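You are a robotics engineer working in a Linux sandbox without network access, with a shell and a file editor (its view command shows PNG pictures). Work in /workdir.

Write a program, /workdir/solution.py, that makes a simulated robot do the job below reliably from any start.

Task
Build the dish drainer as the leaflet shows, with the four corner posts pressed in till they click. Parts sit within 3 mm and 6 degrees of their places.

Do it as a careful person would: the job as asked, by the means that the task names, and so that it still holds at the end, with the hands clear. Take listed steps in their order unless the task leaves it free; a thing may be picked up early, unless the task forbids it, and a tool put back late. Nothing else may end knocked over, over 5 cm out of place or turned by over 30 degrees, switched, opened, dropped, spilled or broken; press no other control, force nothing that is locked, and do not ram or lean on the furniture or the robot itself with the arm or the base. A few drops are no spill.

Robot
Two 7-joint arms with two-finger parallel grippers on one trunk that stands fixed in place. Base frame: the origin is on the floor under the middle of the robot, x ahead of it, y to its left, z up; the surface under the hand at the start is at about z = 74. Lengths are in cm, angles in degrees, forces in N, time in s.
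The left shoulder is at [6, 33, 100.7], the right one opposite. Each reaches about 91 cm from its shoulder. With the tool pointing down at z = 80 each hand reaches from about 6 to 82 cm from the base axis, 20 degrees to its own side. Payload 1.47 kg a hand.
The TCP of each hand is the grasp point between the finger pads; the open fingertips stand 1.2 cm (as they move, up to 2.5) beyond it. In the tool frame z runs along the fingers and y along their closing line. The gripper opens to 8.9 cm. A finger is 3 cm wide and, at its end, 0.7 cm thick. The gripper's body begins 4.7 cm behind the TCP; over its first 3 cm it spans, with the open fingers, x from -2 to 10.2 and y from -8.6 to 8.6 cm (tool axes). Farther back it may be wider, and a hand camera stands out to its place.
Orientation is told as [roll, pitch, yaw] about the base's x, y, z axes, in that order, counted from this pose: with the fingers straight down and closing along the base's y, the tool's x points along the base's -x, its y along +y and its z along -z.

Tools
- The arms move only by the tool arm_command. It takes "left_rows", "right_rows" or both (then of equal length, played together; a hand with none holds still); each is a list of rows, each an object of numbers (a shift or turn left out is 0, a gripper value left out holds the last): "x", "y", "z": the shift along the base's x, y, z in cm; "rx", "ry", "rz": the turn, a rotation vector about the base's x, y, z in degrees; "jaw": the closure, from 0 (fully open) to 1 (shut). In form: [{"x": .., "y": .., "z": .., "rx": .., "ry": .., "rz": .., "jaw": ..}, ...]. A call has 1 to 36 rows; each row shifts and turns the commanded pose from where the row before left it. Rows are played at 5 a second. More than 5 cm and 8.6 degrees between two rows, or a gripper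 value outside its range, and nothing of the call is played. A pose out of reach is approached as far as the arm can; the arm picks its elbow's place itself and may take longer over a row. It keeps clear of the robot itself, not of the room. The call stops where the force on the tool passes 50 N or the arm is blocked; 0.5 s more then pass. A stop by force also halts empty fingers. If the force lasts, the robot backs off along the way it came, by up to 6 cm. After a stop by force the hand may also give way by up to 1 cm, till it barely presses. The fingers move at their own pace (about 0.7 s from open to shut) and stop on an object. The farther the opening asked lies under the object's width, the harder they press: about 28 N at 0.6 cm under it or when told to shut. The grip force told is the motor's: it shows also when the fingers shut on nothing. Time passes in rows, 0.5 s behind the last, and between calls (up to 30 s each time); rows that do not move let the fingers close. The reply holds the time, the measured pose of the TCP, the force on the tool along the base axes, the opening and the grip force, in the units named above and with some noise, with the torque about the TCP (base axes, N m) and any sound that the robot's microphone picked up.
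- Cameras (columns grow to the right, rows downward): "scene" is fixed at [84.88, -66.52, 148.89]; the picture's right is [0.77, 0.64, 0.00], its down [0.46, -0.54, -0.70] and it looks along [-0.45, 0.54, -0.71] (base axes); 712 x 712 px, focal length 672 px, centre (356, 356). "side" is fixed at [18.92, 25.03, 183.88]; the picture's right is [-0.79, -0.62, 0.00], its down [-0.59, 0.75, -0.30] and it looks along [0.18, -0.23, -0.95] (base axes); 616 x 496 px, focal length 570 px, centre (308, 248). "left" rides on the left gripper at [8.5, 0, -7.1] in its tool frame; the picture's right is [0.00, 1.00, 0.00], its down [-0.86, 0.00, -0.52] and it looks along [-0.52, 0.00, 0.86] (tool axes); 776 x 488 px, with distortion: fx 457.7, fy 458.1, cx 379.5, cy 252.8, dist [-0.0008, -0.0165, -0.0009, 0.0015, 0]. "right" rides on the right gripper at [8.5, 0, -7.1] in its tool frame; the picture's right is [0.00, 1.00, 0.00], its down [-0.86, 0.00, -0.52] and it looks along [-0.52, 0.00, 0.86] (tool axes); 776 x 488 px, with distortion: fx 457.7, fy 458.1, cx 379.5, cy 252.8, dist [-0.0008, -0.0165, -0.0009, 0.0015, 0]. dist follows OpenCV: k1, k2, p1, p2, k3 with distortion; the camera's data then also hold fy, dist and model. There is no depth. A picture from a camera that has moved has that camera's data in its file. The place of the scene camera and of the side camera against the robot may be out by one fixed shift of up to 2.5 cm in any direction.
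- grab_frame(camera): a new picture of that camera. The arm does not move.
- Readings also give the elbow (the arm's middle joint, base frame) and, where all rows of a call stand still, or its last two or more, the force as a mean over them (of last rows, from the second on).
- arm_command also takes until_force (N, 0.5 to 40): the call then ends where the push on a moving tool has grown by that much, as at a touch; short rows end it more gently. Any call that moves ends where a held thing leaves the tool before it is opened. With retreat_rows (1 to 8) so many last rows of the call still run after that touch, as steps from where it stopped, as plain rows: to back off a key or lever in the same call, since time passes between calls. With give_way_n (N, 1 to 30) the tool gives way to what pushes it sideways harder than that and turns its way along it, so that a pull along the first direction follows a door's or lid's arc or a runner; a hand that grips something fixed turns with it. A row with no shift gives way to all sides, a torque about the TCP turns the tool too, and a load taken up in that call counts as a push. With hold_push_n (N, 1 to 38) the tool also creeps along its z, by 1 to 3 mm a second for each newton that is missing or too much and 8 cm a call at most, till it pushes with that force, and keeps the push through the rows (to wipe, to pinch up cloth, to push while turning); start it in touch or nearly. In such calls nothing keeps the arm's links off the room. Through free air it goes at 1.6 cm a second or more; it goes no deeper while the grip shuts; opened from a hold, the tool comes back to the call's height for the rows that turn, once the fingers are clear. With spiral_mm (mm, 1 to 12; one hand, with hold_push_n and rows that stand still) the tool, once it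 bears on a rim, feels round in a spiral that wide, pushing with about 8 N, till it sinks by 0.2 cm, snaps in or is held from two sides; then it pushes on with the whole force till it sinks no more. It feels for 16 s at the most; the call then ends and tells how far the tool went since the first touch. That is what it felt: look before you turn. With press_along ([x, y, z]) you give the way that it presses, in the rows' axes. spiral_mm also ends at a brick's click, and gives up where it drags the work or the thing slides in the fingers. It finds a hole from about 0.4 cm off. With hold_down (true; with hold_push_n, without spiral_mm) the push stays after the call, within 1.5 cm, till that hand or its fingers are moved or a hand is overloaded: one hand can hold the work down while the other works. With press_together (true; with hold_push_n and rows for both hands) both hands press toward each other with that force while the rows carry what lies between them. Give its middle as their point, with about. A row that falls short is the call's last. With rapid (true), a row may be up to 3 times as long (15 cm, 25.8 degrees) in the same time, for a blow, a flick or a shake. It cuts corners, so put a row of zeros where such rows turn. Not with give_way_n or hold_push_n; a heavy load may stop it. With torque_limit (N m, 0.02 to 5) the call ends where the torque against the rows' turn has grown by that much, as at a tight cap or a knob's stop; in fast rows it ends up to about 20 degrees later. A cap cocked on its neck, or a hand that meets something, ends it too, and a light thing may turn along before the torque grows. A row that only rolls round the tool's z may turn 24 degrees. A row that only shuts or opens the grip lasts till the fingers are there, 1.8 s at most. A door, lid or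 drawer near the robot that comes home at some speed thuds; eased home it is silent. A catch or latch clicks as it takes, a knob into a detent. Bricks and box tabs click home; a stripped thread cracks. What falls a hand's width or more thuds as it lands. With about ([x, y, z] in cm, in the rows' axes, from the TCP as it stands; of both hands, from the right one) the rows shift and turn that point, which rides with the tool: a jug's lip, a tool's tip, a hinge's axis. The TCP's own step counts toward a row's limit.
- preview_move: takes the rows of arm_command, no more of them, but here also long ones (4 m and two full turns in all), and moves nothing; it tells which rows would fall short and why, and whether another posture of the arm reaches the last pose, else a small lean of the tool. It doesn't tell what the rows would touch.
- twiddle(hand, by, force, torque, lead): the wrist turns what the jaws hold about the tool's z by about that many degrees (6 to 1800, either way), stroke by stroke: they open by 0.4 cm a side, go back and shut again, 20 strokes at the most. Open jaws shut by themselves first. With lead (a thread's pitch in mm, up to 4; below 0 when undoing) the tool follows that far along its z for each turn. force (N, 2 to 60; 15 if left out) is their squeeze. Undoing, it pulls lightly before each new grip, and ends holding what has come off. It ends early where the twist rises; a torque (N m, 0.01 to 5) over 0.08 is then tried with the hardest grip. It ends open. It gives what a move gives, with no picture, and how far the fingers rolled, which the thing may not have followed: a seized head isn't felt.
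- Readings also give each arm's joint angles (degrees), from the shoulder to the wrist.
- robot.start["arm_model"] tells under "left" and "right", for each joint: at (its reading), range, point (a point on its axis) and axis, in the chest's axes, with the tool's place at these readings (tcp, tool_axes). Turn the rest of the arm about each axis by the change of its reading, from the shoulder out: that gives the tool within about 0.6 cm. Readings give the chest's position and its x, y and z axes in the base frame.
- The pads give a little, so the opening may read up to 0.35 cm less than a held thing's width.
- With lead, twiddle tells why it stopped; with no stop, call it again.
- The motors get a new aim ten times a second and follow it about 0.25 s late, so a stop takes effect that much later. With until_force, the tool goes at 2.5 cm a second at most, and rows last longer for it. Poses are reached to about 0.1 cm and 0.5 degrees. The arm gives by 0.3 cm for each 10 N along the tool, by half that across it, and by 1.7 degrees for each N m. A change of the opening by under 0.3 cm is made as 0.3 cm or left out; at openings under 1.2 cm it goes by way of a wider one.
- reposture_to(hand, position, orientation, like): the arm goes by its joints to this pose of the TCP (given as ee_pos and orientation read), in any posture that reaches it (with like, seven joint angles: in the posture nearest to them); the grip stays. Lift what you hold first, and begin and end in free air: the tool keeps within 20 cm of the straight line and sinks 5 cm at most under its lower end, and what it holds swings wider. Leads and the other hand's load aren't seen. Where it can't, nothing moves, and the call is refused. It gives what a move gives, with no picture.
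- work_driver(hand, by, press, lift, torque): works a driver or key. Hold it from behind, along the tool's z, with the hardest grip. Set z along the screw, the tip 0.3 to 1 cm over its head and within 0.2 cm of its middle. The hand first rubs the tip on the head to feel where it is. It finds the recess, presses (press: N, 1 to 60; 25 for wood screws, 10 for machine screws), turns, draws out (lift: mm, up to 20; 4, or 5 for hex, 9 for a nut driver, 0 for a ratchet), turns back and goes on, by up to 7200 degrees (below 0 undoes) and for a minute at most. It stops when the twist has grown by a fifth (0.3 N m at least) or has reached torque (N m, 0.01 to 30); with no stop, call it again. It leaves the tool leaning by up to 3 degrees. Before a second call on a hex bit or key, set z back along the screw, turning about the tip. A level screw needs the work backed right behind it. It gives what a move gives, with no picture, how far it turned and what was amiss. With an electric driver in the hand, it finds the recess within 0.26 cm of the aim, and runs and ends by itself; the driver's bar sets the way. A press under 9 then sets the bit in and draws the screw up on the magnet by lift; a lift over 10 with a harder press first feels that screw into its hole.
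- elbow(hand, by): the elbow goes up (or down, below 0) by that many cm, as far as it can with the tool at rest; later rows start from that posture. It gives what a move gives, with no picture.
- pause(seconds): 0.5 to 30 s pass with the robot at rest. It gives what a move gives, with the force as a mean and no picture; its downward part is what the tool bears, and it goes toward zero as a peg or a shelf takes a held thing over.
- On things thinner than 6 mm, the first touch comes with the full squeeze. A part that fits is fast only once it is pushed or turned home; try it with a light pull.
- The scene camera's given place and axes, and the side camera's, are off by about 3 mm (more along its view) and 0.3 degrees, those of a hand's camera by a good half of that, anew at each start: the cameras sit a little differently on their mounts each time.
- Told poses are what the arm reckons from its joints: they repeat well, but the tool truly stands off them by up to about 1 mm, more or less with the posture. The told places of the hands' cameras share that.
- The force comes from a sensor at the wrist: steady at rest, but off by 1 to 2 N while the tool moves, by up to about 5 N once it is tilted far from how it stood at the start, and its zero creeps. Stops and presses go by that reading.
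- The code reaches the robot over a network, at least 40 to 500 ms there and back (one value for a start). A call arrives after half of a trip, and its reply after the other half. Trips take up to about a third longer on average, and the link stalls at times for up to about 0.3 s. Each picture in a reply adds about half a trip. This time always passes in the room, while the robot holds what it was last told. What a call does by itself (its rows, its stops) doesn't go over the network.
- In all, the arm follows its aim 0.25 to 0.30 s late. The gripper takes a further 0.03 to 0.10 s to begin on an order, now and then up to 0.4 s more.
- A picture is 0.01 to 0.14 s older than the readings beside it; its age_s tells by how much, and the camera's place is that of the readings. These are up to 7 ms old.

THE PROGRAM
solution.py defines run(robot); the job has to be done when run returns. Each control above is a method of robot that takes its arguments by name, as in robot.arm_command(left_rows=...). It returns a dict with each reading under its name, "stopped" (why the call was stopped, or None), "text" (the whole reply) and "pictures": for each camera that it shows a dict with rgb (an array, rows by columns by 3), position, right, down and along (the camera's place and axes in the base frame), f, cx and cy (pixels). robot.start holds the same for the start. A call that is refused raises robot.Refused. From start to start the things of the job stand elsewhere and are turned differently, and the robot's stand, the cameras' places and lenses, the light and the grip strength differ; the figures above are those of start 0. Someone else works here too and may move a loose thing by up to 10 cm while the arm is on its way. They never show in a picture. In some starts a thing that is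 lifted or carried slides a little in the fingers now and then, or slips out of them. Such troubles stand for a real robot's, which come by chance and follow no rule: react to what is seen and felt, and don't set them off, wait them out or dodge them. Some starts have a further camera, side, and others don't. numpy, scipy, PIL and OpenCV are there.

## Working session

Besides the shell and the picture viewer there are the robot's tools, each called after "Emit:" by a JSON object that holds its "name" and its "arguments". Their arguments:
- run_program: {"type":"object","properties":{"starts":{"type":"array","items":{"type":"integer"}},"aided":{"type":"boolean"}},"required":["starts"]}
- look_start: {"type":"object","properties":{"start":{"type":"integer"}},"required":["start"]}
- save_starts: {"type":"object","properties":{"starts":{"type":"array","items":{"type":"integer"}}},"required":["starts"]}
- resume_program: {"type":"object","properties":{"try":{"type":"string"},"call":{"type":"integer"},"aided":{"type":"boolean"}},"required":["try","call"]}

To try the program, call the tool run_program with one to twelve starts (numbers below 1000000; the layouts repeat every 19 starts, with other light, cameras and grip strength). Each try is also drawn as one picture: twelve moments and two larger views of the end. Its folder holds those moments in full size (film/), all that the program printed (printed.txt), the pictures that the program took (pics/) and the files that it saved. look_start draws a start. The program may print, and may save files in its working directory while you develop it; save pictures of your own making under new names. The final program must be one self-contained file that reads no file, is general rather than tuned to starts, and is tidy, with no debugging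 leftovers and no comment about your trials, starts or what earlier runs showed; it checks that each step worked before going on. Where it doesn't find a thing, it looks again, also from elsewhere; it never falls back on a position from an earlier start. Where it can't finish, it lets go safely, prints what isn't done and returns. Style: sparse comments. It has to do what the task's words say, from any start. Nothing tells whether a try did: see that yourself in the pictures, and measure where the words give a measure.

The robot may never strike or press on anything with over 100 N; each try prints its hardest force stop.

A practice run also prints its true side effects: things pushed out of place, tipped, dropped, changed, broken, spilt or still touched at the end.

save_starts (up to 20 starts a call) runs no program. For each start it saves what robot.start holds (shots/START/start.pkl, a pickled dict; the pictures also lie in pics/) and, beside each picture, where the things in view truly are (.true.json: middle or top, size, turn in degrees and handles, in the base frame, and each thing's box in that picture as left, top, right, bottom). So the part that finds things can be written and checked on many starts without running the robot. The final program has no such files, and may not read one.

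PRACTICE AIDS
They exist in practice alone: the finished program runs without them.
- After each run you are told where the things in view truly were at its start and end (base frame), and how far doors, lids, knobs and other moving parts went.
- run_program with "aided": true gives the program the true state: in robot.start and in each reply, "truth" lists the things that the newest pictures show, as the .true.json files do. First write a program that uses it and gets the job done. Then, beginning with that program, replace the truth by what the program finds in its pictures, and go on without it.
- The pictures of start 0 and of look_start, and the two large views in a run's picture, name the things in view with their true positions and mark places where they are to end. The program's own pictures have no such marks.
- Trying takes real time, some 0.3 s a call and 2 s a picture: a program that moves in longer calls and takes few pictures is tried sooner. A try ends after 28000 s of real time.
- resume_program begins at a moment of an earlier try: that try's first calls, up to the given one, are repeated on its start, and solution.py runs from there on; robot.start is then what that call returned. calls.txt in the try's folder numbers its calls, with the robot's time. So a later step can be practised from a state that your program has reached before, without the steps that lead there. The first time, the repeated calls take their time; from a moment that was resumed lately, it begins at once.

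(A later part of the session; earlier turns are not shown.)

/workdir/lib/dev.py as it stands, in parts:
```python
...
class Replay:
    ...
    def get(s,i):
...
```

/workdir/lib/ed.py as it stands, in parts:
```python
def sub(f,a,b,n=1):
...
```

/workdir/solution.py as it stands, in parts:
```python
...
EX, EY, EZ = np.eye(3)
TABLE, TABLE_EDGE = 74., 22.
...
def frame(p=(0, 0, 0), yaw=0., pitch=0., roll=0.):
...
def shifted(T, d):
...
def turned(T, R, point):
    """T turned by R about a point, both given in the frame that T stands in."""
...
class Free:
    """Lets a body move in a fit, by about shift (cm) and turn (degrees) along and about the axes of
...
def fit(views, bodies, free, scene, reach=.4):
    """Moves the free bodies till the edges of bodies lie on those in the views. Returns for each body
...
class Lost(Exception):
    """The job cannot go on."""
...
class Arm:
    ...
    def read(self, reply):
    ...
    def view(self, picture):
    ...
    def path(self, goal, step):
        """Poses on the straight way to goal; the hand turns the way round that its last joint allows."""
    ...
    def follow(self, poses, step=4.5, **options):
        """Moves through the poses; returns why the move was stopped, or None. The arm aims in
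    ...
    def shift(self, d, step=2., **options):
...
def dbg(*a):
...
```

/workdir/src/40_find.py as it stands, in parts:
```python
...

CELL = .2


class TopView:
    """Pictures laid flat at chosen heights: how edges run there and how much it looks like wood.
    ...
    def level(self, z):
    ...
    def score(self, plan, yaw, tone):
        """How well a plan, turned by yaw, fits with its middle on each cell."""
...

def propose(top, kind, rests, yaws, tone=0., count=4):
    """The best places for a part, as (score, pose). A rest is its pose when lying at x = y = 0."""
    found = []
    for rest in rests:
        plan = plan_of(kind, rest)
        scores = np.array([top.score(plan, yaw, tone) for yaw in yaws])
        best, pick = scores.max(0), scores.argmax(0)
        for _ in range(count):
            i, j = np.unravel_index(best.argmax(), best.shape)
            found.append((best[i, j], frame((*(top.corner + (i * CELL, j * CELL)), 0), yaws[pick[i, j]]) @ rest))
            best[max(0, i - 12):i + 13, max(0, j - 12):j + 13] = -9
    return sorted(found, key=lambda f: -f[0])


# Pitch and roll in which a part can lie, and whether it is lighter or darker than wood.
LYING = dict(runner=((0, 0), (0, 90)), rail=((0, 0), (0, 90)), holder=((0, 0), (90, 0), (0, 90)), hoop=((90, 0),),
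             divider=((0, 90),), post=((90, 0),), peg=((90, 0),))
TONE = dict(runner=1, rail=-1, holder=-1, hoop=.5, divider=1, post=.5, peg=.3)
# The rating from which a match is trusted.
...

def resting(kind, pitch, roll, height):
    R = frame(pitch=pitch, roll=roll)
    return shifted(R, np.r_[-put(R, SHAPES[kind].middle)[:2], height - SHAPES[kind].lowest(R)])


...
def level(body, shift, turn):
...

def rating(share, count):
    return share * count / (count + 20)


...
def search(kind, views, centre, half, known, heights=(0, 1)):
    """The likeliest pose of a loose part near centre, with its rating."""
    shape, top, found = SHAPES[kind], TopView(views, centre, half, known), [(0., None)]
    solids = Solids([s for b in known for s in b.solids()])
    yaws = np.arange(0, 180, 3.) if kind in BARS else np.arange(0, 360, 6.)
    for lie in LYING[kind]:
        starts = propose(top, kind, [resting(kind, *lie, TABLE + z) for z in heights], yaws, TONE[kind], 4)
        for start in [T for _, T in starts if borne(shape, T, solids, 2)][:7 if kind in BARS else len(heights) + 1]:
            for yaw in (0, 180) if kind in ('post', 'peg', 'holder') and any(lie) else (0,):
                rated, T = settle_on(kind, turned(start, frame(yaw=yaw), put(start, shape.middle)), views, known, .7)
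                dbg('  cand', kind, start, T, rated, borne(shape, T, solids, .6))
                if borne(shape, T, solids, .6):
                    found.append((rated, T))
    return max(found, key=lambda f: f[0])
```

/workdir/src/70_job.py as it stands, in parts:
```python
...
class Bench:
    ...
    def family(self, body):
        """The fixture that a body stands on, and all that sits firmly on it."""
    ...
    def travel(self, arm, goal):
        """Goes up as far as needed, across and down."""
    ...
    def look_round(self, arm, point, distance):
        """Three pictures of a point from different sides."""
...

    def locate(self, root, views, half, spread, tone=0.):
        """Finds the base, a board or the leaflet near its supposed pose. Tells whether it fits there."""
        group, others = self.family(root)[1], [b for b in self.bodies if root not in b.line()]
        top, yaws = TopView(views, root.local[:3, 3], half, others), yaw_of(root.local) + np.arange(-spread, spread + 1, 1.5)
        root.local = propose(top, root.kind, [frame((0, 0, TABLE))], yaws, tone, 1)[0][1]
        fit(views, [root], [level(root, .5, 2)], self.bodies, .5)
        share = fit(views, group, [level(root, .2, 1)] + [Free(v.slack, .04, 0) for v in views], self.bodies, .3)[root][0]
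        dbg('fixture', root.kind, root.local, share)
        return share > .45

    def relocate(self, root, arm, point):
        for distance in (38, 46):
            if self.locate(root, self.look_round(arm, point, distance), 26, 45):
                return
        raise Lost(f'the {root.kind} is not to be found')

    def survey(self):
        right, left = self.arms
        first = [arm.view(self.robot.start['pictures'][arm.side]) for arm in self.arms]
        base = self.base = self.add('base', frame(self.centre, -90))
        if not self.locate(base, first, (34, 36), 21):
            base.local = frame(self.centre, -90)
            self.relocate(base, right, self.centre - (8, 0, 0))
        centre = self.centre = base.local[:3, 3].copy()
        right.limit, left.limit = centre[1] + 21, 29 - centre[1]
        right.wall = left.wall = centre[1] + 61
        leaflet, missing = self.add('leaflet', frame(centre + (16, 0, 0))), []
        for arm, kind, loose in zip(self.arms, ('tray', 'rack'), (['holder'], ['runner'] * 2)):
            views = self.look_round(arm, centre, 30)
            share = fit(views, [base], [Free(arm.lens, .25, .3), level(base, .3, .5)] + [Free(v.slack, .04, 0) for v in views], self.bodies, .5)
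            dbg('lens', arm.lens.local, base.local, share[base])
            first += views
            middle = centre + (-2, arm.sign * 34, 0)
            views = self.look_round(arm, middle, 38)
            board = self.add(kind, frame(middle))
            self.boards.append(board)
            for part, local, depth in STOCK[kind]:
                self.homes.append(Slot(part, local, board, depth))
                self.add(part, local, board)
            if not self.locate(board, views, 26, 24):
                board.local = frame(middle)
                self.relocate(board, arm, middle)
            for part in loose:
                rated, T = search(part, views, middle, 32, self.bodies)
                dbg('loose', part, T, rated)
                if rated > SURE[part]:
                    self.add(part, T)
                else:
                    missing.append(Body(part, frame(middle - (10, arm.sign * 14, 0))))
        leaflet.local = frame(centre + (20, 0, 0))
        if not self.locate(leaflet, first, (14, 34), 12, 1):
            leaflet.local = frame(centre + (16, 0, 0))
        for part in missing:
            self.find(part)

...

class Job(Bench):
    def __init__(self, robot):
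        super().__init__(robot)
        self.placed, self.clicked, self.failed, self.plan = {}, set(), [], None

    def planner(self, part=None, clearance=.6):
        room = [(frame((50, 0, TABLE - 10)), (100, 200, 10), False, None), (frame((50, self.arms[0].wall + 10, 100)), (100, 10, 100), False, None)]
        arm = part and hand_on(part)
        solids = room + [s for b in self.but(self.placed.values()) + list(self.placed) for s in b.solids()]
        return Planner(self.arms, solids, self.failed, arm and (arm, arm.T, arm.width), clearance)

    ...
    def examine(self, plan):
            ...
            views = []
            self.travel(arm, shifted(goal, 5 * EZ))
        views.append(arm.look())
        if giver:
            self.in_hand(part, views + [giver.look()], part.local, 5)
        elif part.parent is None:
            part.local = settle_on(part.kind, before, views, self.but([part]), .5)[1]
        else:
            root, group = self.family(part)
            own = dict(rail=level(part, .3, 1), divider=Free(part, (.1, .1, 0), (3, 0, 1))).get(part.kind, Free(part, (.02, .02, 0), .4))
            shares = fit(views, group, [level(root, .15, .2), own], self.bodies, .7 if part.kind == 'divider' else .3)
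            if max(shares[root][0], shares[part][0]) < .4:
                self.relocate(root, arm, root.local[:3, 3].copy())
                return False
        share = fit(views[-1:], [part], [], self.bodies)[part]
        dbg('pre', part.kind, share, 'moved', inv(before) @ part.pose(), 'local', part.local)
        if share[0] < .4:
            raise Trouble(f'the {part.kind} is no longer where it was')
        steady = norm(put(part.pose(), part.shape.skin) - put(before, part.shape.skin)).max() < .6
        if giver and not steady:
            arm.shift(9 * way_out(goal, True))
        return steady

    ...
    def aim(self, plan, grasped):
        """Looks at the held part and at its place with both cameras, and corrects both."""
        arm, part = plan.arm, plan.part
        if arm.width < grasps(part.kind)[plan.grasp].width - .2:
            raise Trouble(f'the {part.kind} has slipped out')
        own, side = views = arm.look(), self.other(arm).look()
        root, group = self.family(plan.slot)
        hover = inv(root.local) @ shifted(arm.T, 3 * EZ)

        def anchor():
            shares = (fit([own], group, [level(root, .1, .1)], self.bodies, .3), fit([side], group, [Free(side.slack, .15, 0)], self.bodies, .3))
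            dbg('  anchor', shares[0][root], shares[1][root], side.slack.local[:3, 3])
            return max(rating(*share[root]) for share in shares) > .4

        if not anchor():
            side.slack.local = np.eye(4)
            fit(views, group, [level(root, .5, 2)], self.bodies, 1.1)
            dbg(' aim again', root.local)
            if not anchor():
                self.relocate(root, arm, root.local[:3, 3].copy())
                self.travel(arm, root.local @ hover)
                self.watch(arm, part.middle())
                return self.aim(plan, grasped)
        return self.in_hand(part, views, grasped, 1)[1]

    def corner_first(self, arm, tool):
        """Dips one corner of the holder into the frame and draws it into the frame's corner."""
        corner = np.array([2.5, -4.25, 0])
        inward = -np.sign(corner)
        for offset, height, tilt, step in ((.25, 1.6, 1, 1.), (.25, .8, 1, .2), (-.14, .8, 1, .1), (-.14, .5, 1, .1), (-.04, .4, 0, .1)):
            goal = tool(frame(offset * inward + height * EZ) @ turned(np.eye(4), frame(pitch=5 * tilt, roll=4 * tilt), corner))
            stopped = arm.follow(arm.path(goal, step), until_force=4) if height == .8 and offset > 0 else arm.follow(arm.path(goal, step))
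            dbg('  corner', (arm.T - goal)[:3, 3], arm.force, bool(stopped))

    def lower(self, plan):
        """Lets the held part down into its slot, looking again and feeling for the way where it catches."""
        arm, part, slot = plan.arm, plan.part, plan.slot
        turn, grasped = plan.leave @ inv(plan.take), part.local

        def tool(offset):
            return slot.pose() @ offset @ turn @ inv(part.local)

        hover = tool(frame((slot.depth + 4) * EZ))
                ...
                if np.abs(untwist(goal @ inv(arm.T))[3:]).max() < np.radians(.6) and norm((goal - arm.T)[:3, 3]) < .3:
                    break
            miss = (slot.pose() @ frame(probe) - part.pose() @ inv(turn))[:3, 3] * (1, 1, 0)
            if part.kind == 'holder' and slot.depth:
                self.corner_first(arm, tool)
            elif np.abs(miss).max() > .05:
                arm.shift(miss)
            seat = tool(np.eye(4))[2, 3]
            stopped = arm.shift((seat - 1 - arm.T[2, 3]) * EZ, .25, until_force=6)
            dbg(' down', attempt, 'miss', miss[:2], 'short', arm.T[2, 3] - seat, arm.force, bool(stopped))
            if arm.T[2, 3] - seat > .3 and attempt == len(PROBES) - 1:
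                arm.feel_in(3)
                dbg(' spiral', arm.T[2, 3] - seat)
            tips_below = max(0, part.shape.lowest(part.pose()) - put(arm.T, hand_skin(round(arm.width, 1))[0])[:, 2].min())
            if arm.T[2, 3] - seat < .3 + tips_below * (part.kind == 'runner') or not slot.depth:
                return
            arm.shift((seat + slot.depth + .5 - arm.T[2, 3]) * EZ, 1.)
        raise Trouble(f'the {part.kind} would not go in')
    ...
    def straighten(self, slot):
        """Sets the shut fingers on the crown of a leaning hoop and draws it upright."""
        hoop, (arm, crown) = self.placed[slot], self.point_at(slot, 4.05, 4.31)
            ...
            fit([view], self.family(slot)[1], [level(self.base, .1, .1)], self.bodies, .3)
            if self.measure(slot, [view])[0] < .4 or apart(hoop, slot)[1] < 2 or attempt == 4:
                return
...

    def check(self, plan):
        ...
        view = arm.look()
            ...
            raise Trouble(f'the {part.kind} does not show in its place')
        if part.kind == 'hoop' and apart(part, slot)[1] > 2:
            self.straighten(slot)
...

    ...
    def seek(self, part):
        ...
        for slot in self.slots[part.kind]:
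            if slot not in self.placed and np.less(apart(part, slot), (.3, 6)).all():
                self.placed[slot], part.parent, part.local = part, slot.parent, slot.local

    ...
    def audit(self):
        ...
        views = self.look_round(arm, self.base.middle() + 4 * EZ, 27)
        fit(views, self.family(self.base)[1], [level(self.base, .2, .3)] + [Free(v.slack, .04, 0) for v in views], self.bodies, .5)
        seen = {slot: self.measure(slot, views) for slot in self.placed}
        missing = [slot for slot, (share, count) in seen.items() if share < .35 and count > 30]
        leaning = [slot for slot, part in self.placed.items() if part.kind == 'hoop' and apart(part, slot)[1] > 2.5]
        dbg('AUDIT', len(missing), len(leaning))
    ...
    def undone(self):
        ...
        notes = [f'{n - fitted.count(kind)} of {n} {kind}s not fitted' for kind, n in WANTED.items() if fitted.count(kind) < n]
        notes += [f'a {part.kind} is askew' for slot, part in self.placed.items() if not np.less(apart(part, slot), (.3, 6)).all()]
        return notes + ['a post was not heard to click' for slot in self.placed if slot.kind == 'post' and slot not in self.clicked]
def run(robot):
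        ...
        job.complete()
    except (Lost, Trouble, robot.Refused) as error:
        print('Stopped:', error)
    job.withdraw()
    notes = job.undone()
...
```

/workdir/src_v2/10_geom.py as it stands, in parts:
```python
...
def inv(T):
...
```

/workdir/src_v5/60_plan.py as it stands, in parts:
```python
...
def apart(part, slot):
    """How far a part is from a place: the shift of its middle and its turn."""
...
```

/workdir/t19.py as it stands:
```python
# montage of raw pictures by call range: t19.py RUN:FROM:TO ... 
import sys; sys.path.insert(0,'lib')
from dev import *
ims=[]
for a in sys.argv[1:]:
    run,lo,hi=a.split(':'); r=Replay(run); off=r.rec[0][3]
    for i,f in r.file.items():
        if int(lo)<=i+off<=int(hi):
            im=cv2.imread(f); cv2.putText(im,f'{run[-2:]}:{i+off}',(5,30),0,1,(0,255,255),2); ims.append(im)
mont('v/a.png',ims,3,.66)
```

```bash
cd /workdir && grep -v cand runs/021_start90/log.txt | awk '$1+0>=255 && $1+0<=366' | cut -c1-170 | grep -v anchor; python t19.py 021_start90:282:283 021_start90:288:289 021_start90:319:320 && echo ok
```

```text
255  aim part (53.25 0.57) wide (58.00 0.58) <-0.09 0.09 0.07|-0.8 -0.4 -0.1>
258  aim part (62.98 0.63) wide (63.45 0.63) <-0.05 0.03 0.03|1.1 0.4 -0.3>
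259   corner (0.01 0.03 0.02) (-0.20 0.10 -0.20) False
260   corner (-0.04 -0.04 0.03) (-0.60 0.00 -0.30) False
261   corner (0.09 0.13 0.10) (0.50 2.70 -0.50) False
262   corner (0.07 0.11 0.24) (0.30 4.70 2.10) False
263   corner (-0.10 -0.09 -0.23) (0.30 3.50 1.00) False
264  down 0 miss (-0.03 -0.01) short 0.02 (-0.30 2.30 1.10) True
265  release 5.80
267  check holder 0.62 177 <0.03 0.02 0.00|0.3 0.4 -0.0>
267 == divider right 0.18 <0.00 0.00 9.10|180.0 0.0 -0.0> <0.00 0.00 0.30|0.0 0.0 0.0> direct
272 pre divider (0.72 118) moved <0.01 -0.00 -0.00|-3.0 0.0 0.1> local <-6.98 -0.97 1.20|-3.0 0.0 90.2>
275  grip 0.29 (0.30 0.20 0.50) <0.04 0.01 0.11|-0.0 0.0 0.0>
280  SLID (46.43 0.58) wide (65.09 0.67) <0.31 0.04 -0.22|-0.0 1.6 -0.4>
283  aim part (64.78 0.66) wide (74.29 0.69) <0.03 0.03 0.06|-0.1 1.9 -0.8>
285  down 0 miss (0.05 0.09) short 8.32 (-0.70 0.10 1.20) True
289  aim part (63.10 0.66) wide (68.63 0.68) <-0.05 0.03 0.10|-0.2 2.1 -0.8>
291  down 1 miss (-0.07 0.07) short 8.32 (-0.40 0.00 0.80) True
295  aim part (71.63 0.69) wide (79.64 0.72) <0.00 0.03 0.08|-0.2 1.4 -0.8>
297  down 2 miss (0.21 0.03) short 8.32 (-0.60 0.10 1.20) True
301  aim part (63.52 0.66) wide (72.16 0.68) <0.02 0.03 0.07|-0.2 2.5 -0.7>
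303  down 3 miss (-0.06 0.17) short 8.33 (-0.40 0.20 0.80) True
307  aim part (67.19 0.67) wide (74.56 0.70) <0.03 0.03 0.09|-0.2 1.4 -0.8>
309  down 4 miss (0.13 -0.11) short 8.30 (-0.60 0.20 1.20) True
313  aim part (67.37 0.67) wide (79.55 0.71) <-0.01 0.03 0.13|-0.2 1.4 -0.8>
315  down 5 miss (0.08 0.13) short 8.30 (-0.40 0.20 0.90) True
319  aim part (67.57 0.68) wide (76.22 0.71) <0.03 0.03 0.08|-0.2 1.2 -0.8>
321  down 6 miss (0.08 -0.00) short 8.30 (-0.70 0.20 1.20) True
322  spiral 8.21
323 TROUBLE the divider would not go in <48.05 -5.02 92.04|179.9 1.0 93.9> 0.29
329  SLID (59.41 0.63) wide (76.36 0.71) <-0.20 0.02 0.04|0.1 -3.0 -0.5>
332  aim part (84.76 0.74) wide (86.05 0.75) <-0.02 0.01 0.05|0.2 -0.2 -0.3>
334  down 0 miss (-0.06 -0.01) short 0.12 (-0.60 0.10 0.90) True
335  release 1.27
336 == divider right 0.66 <-0.29 0.00 9.36|180.0 -12.0 -0.0> <0.00 0.00 0.30|0.0 0.0 0.0> direct
340 pre divider (0.76 119) moved <-0.03 -0.02 -0.00|-1.7 -0.0 -0.7> local <-6.96 -1.01 1.20|-1.7 -0.0 89.3>
343  grip 0.29 (-1.10 0.40 1.00) <0.02 0.11 0.06|0.3 -0.2 -0.1>
349  aim part (61.46 0.65) wide (71.14 0.70) <0.27 0.02 -0.14|-0.0 0.1 0.2>
352  aim part (61.86 0.65) wide (71.54 0.70) <0.26 0.03 -0.07|-0.0 0.4 -0.1>
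353  down 0 miss (0.01 -0.01) short 7.65 (-0.40 0.70 0.40) True
357  aim part (70.53 0.69) wide (74.24 0.71) <0.22 0.02 -0.08|-0.1 -0.2 0.0>
359  down 1 miss (0.03 0.16) short 0.10 (-0.70 0.40 1.00) True
360  release 1.27
362  check divider 0.66 68 <0.01 -0.01 0.00|-0.1 0.1 -0.1>
ok
```

View /workdir/v/a.png

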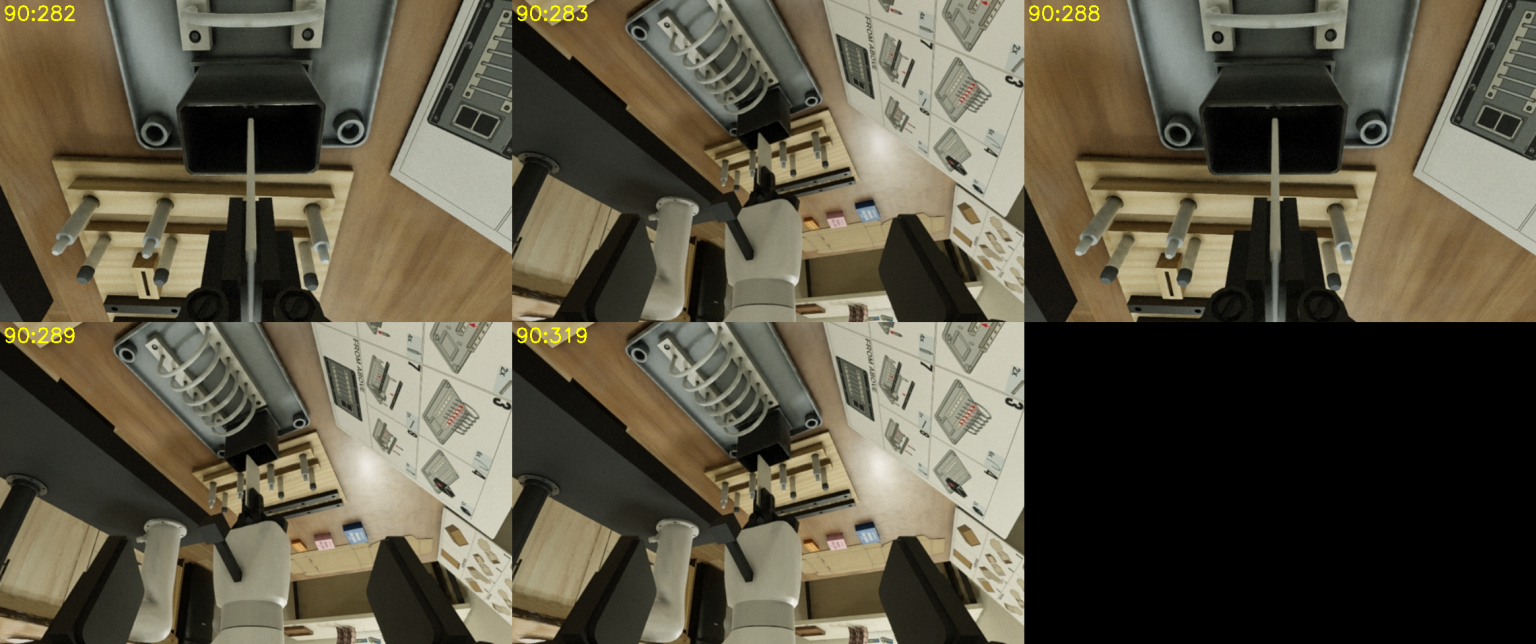

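```bash
cd /workdir && rm -rf src_v6 && cp -r src src_v6 && cat > v/e1.py <<'EOF'
import sys; sys.path.insert(0,'lib')
from ed import *
sub(D,"TONE = dict(runner=1, rail=-1, holder=-1, hoop=.5, divider=1, post=.5, peg=.3)","TONE = dict(runner=1, rail=-1, holder=-1, hoop=.5, divider=1, post=.5, peg=.3, leaflet=1)")
sub(D,"def propose(top, kind, rests, yaws, tone=0., count=4):","def propose(top, kind, rests, yaws, count):")
sub(D,"top.score(plan, yaw, tone) for","top.score(plan, yaw, TONE.get(kind, 0)) for")
sub(D,"for z in heights], yaws, TONE[kind], 4)","for z in heights], yaws, 4)")
s=open(D).read()
a=s.index("# Pitch and roll in which"); b=s.index("def resting(")
block=s[a:b]; s=s[:a]+s[b:]
s=s.replace("CELL = .2\n\n\n","CELL = .2\n"+block)
s=s.replace("# Pitch and roll in which a part can lie, and whether it is lighter or darker than wood.","# Pitch and roll in which a part can lie.")
s=s.replace("TONE = dict(","# Whether a thing is lighter or darker than wood.\nTONE = dict(")
open(D,'w').write(s)
sub(J,"def locate(self, root, views, half, spread, tone=0.):","def locate(self, root, views, half, spread):")
sub(J,"[frame((0, 0, TABLE))], yaws, tone, 1)","[frame((0, 0, TABLE))], yaws, 1)")
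sub(J,"""    def relocate(self, root, arm, point):
        for distance in (38, 46):
            if self.locate(root, self.look_round(arm, point, distance), 26, 45):
                return
        raise Lost(f'the {root.kind} is not to be found')
""","""    def relocate(self, root, arm, supposed):
        \"\"\"Looks for a fixture afresh, from two heights.\"\"\"
        for distance in (38, 46):
            root.local = supposed
            if self.locate(root, self.look_round(arm, supposed[:3, 3] - 4 * EX, distance), 26, 45):
                return
        raise Lost(f'the {root.kind} is not to be found')
""")
sub(J,"""            base.local = frame(self.centre, -90)
            self.relocate(base, right, self.centre - (8, 0, 0))
""","""            self.relocate(base, right, frame(self.centre, -90))
""")
sub(J,"""                board.local = frame(middle)
                self.relocate(board, arm, middle)
""","""                self.relocate(board, arm, frame(middle))
""")
sub(J,"""        if not self.locate(leaflet, first, (14, 34), 12, 1):
            leaflet.local = frame(centre + (16, 0, 0))
""","""        if not self.locate(leaflet, first, (14, 34), 12):
            self.relocate(leaflet, left, frame(centre + (16, 0, 0)))
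""")
sub(J,"self.relocate(root, arm, root.local[:3, 3].copy())\n                return False","self.relocate(root, arm, supposed)\n                return False")
sub(J,"""            root, group = self.family(part)
            own =""","""            root, group = self.family(part)
            supposed = root.local
            own =""")
sub(J,"""        hover = inv(root.local) @ shifted(arm.T, 3 * EZ)
""","""        supposed = root.local
""")
sub(J,"""                self.relocate(root, arm, root.local[:3, 3].copy())
                self.travel(arm, root.local @ hover)
""","""                hover = inv(supposed) @ shifted(arm.T, 3 * EZ)
                self.relocate(root, arm, supposed)
                self.travel(arm, root.local @ hover)
""")
sub(J,"""            share = fit(views, [base], [Free(arm.lens, .25, .3), level(base, .3, .5)] + [Free(v.slack, .04, 0) for v in views], self.bodies, .5)
            dbg('lens', arm.lens.local, base.local, share[base])
""","""            fit(views, [base], [Free(arm.lens, .25, .3), level(base, .3, .5)] + slacks(views), self.bodies, .5)
            dbg('lens', arm.lens.local, base.local)
""")
sub(J,"[level(root, .2, 1)] + [Free(v.slack, .04, 0) for v in views]","[level(root, .2, 1)] + slacks(views)")
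sub(J,"[level(self.base, .2, .3)] + [Free(v.slack, .04, 0) for v in views]","[level(self.base, .2, .3)] + slacks(views)")
sub(D,"def rating(share","def slacks(views):\n    return [Free(view.slack, .04, 0) for view in views]\n\n\ndef rating(share")
s=open(J).read()
a=s.index("        inward = -np.sign(corner)"); b=s.index("    def lower(")
s=s[:a]+"""
        def move(inset, height, tilt, step, **options):
            tilted = turned(np.eye(4), frame(pitch=5 * tilt, roll=4 * tilt), corner)
            arm.follow(arm.path(tool(shifted(tilted, height * EZ - inset * np.sign(corner))), step), **options)

        move(.25, 1.6, 1, 1.)
        move(.25, .8, 1, .2, until_force=4)
        move(-.14, .8, 1, .1)
        move(-.14, .5, 1, .1)
        move(-.04, .4, 0, .1)

"""+s[b:]
open(J,'w').write(s)
sub(J,"            stopped = arm.shift((seat - 1","            arm.shift((seat - 1")
sub(J,"arm.T[2, 3] - seat, arm.force, bool(stopped))","arm.T[2, 3] - seat, arm.force)")
sub(J,"apart(hoop, slot)[1] < 2 or attempt == 4","not leans(hoop, slot) or attempt == 4")
sub(J,"if part.kind == 'hoop' and apart(part, slot)[1] > 2:","if leans(part, slot):")
sub(J,"if part.kind == 'hoop' and apart(part, slot)[1] > 2.5]","if leans(part, slot)]")
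sub(J,"""

class Job(Bench):""","""

def sits(part, slot):
    return np.less(apart(part, slot), (.3, 6)).all()


def leans(part, slot):
    \"\"\"Whether a hoop stands so far from upright that it may tip over within its holes.\"\"\"
    return part.kind == 'hoop' and apart(part, slot)[1] > 1.5


class Job(Bench):""")
sub(J,"and np.less(apart(part, slot), (.3, 6)).all():","and sits(part, slot):")
sub(J,"if not np.less(apart(part, slot), (.3, 6)).all()]","if not sits(part, slot)]")
sub(J,"""    except (Lost, Trouble, robot.Refused) as error:
        print('Stopped:', error)
""","""    except Exception as error:
        dbg(traceback.format_exc())
        print('Stopped:', error)
""")
EOF
python v/e1.py && grep -n "def leans" -B8 -A6 src/70_job.py && grep -n "leans" src/60_plan.py | head -3; sed -n 1,20p src/40_find.py
cat > v/noclick.py <<'EOF'
_click = Job.click
def click(s, arm, slot):
    if arm.width > 1 and (s.slots['post'].index(slot) + int(s.centre[0] * 100)) % 2:
        return dbg('NOCLICK', arm.heard)
    _click(s, arm, slot)
Job.click = click
EOF
python build.py dev v/noclick.py && python -c "import ast;ast.parse(open('solution.py').read())"; cat t21.py | head -30
```

```text
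226-# Where to try, against a slot's middle, when a part does not go in at once.
227-PROBES = [(0, 0, 0), (0, 0, 0), (0, .12, 0), (0, -.12, 0), (.14, 0, 0), (-.14, 0, 0), (0, 0, 0)]
228-
229-
230-def sits(part, slot):
231-    return np.less(apart(part, slot), (.3, 6)).all()
232-
233-
234:def leans(part, slot):
235-    """Whether a hoop stands so far from upright that it may tip over within its holes."""
236-    return part.kind == 'hoop' and apart(part, slot)[1] > 1.5
237-
238-
239-class Job(Bench):
240-    def __init__(self, robot):
49:    def add(F, width, cost=0., depth=1.1, leans=(0, 12, 24, 35, 45, -12, -24, -40), rolls=(0,), rough=False):
51:        for lean, roll in itertools.product(leans, rolls):
59:    def lying(F, width, cost=0., depth=.5, leans=(0, 12, 24, -12)):


# ---------------------------------------------------------------- searching the table

CELL = .2
# Pitch and roll in which a part can lie.
LYING = dict(runner=((0, 0), (0, 90)), rail=((0, 0), (0, 90)), holder=((0, 0), (90, 0), (0, 90)), hoop=((90, 0),),
             divider=((0, 90),), post=((90, 0),), peg=((90, 0),))
# Whether a thing is lighter or darker than wood.
TONE = dict(runner=1, rail=-1, holder=-1, hoop=.5, divider=1, post=.5, peg=.3, leaflet=1)
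# The rating from which a match is trusted.
SURE = dict(runner=.67, rail=.62, holder=.58, hoop=.6, divider=.66, post=.6, peg=.6)


class TopView:
    """Pictures laid flat at chosen heights: how edges run there and how much it looks like wood.
    What the hands or the known bodies cover is left out."""

    def __init__(self, views, centre, half, known):
        self.views, self.known, self.levels = views, known, {}
# offline survey test: t21.py RUN_GLOB...
import sys,json,time,warnings; sys.path.insert(0,'lib'); warnings.simplefilter('ignore')
from dev import *
import dev
L=[]; dev.dbg=lambda *a:L.append(a)
Arm.unwind=lambda s:None
def truth(n):
    out={}
    for f in glob.glob(f'shots/{n%19}/pics/*.true.json'):
        d=json.load(open(f)); d=d['things'] if isinstance(d,dict) else d
        for t in d:
            nm=t['name']
            if 'runner' in nm or 'holder' in nm: out[tuple(t['centre'])]='runner' if 'runner' in nm else 'holder'
    return out
for d in sorted(sum((glob.glob('runs/'+a) for a in sys.argv[1:]),[])):
    run=d.split('/')[1]; n=int(run.split('start')[1]); r=Replay(run+'/../'+run); L.clear()
    r.rec=[(('elbow',)+x[1:]) if x[0]=='reposture_to' else x for x in r.rec]
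    j=r.job=Job(r); t=time.time()
    try: j.survey(); end=''
    except End: end='END'
    except Lost as e: end=str(e)
    tr=truth(n); cands=[]; s=f'{run} L{n%19} {time.time()-t:.0f}s {end}'
    for a in L:
        if a[0]=='  cand' and a[-1]: cands.append((a[4],a[3]))
        if a[0] in('loose','found'):
            kind=a[1]; T,rated=(a[2],a[3]) if a[0]=='loose' else (a[4],a[3])
            if T is None: s+=f' | {kind[0]} none'; continue
            b=Body(kind,T); err=min(norm(b.middle()-p) for p,k in tr.items() if k==kind)
            alt=max([c for c in cands if min(apart(Body(kind,c[1]),b)[1],99)>12 and norm(Body(kind,c[1]).middle()-b.middle())<1.5],default=(0,),key=lambda c:c[0])[0]
            s+=f' | {"F:" if a[0]=="found" else ""}{kind[0]} {rated:.2f} e{err:.1f} t{angle(T[:3,2],EZ):.0f} alt{alt:.2f}'; cands=[]
```

```bash
cd /workdir && cat > v/shove.py <<'EOF'
_step = Job.step
DONE = []
def step(s, kind, depth, places):
    k = int(s.centre[0] * 1000) % 4
    if kind not in DONE and (kind, k) in (('holder', 0), ('hoop', 1), ('peg', 2), ('hoop', 3)):
        DONE.append(kind)
        root = [s.base, s.base, s.boards[0], s.boards[1]][k]
        dbg('DROP shove', root.kind, root.local)
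        root.local = root.local @ frame((2.5, -2, 0), 5)
    return _step(s, kind, depth, places)
Job.step = step
EOF
python build.py dev v/noclick.py v/shove.py && python t21.py '021_start8[1-4]' 2>&1 | tail -5
```

```text
021_start81 L5 58s  | h 0.69 e0.0 t0 alt0.47 | r 0.84 e0.1 t0 alt0.69 | r 0.07 e12.4 t90 alt0.00 | F:r 0.84 e0.0 t0 alt0.49
021_start82 L6 44s  | h 0.66 e0.1 t9 alt0.55 | r 0.78 e0.1 t0 alt0.48 | r 0.72 e0.0 t30 alt0.44
021_start84 L8 47s  | h 0.65 e0.0 t0 alt0.47 | r 0.89 e0.1 t0 alt0.59 | r 0.87 e0.1 t0 alt0.00
```

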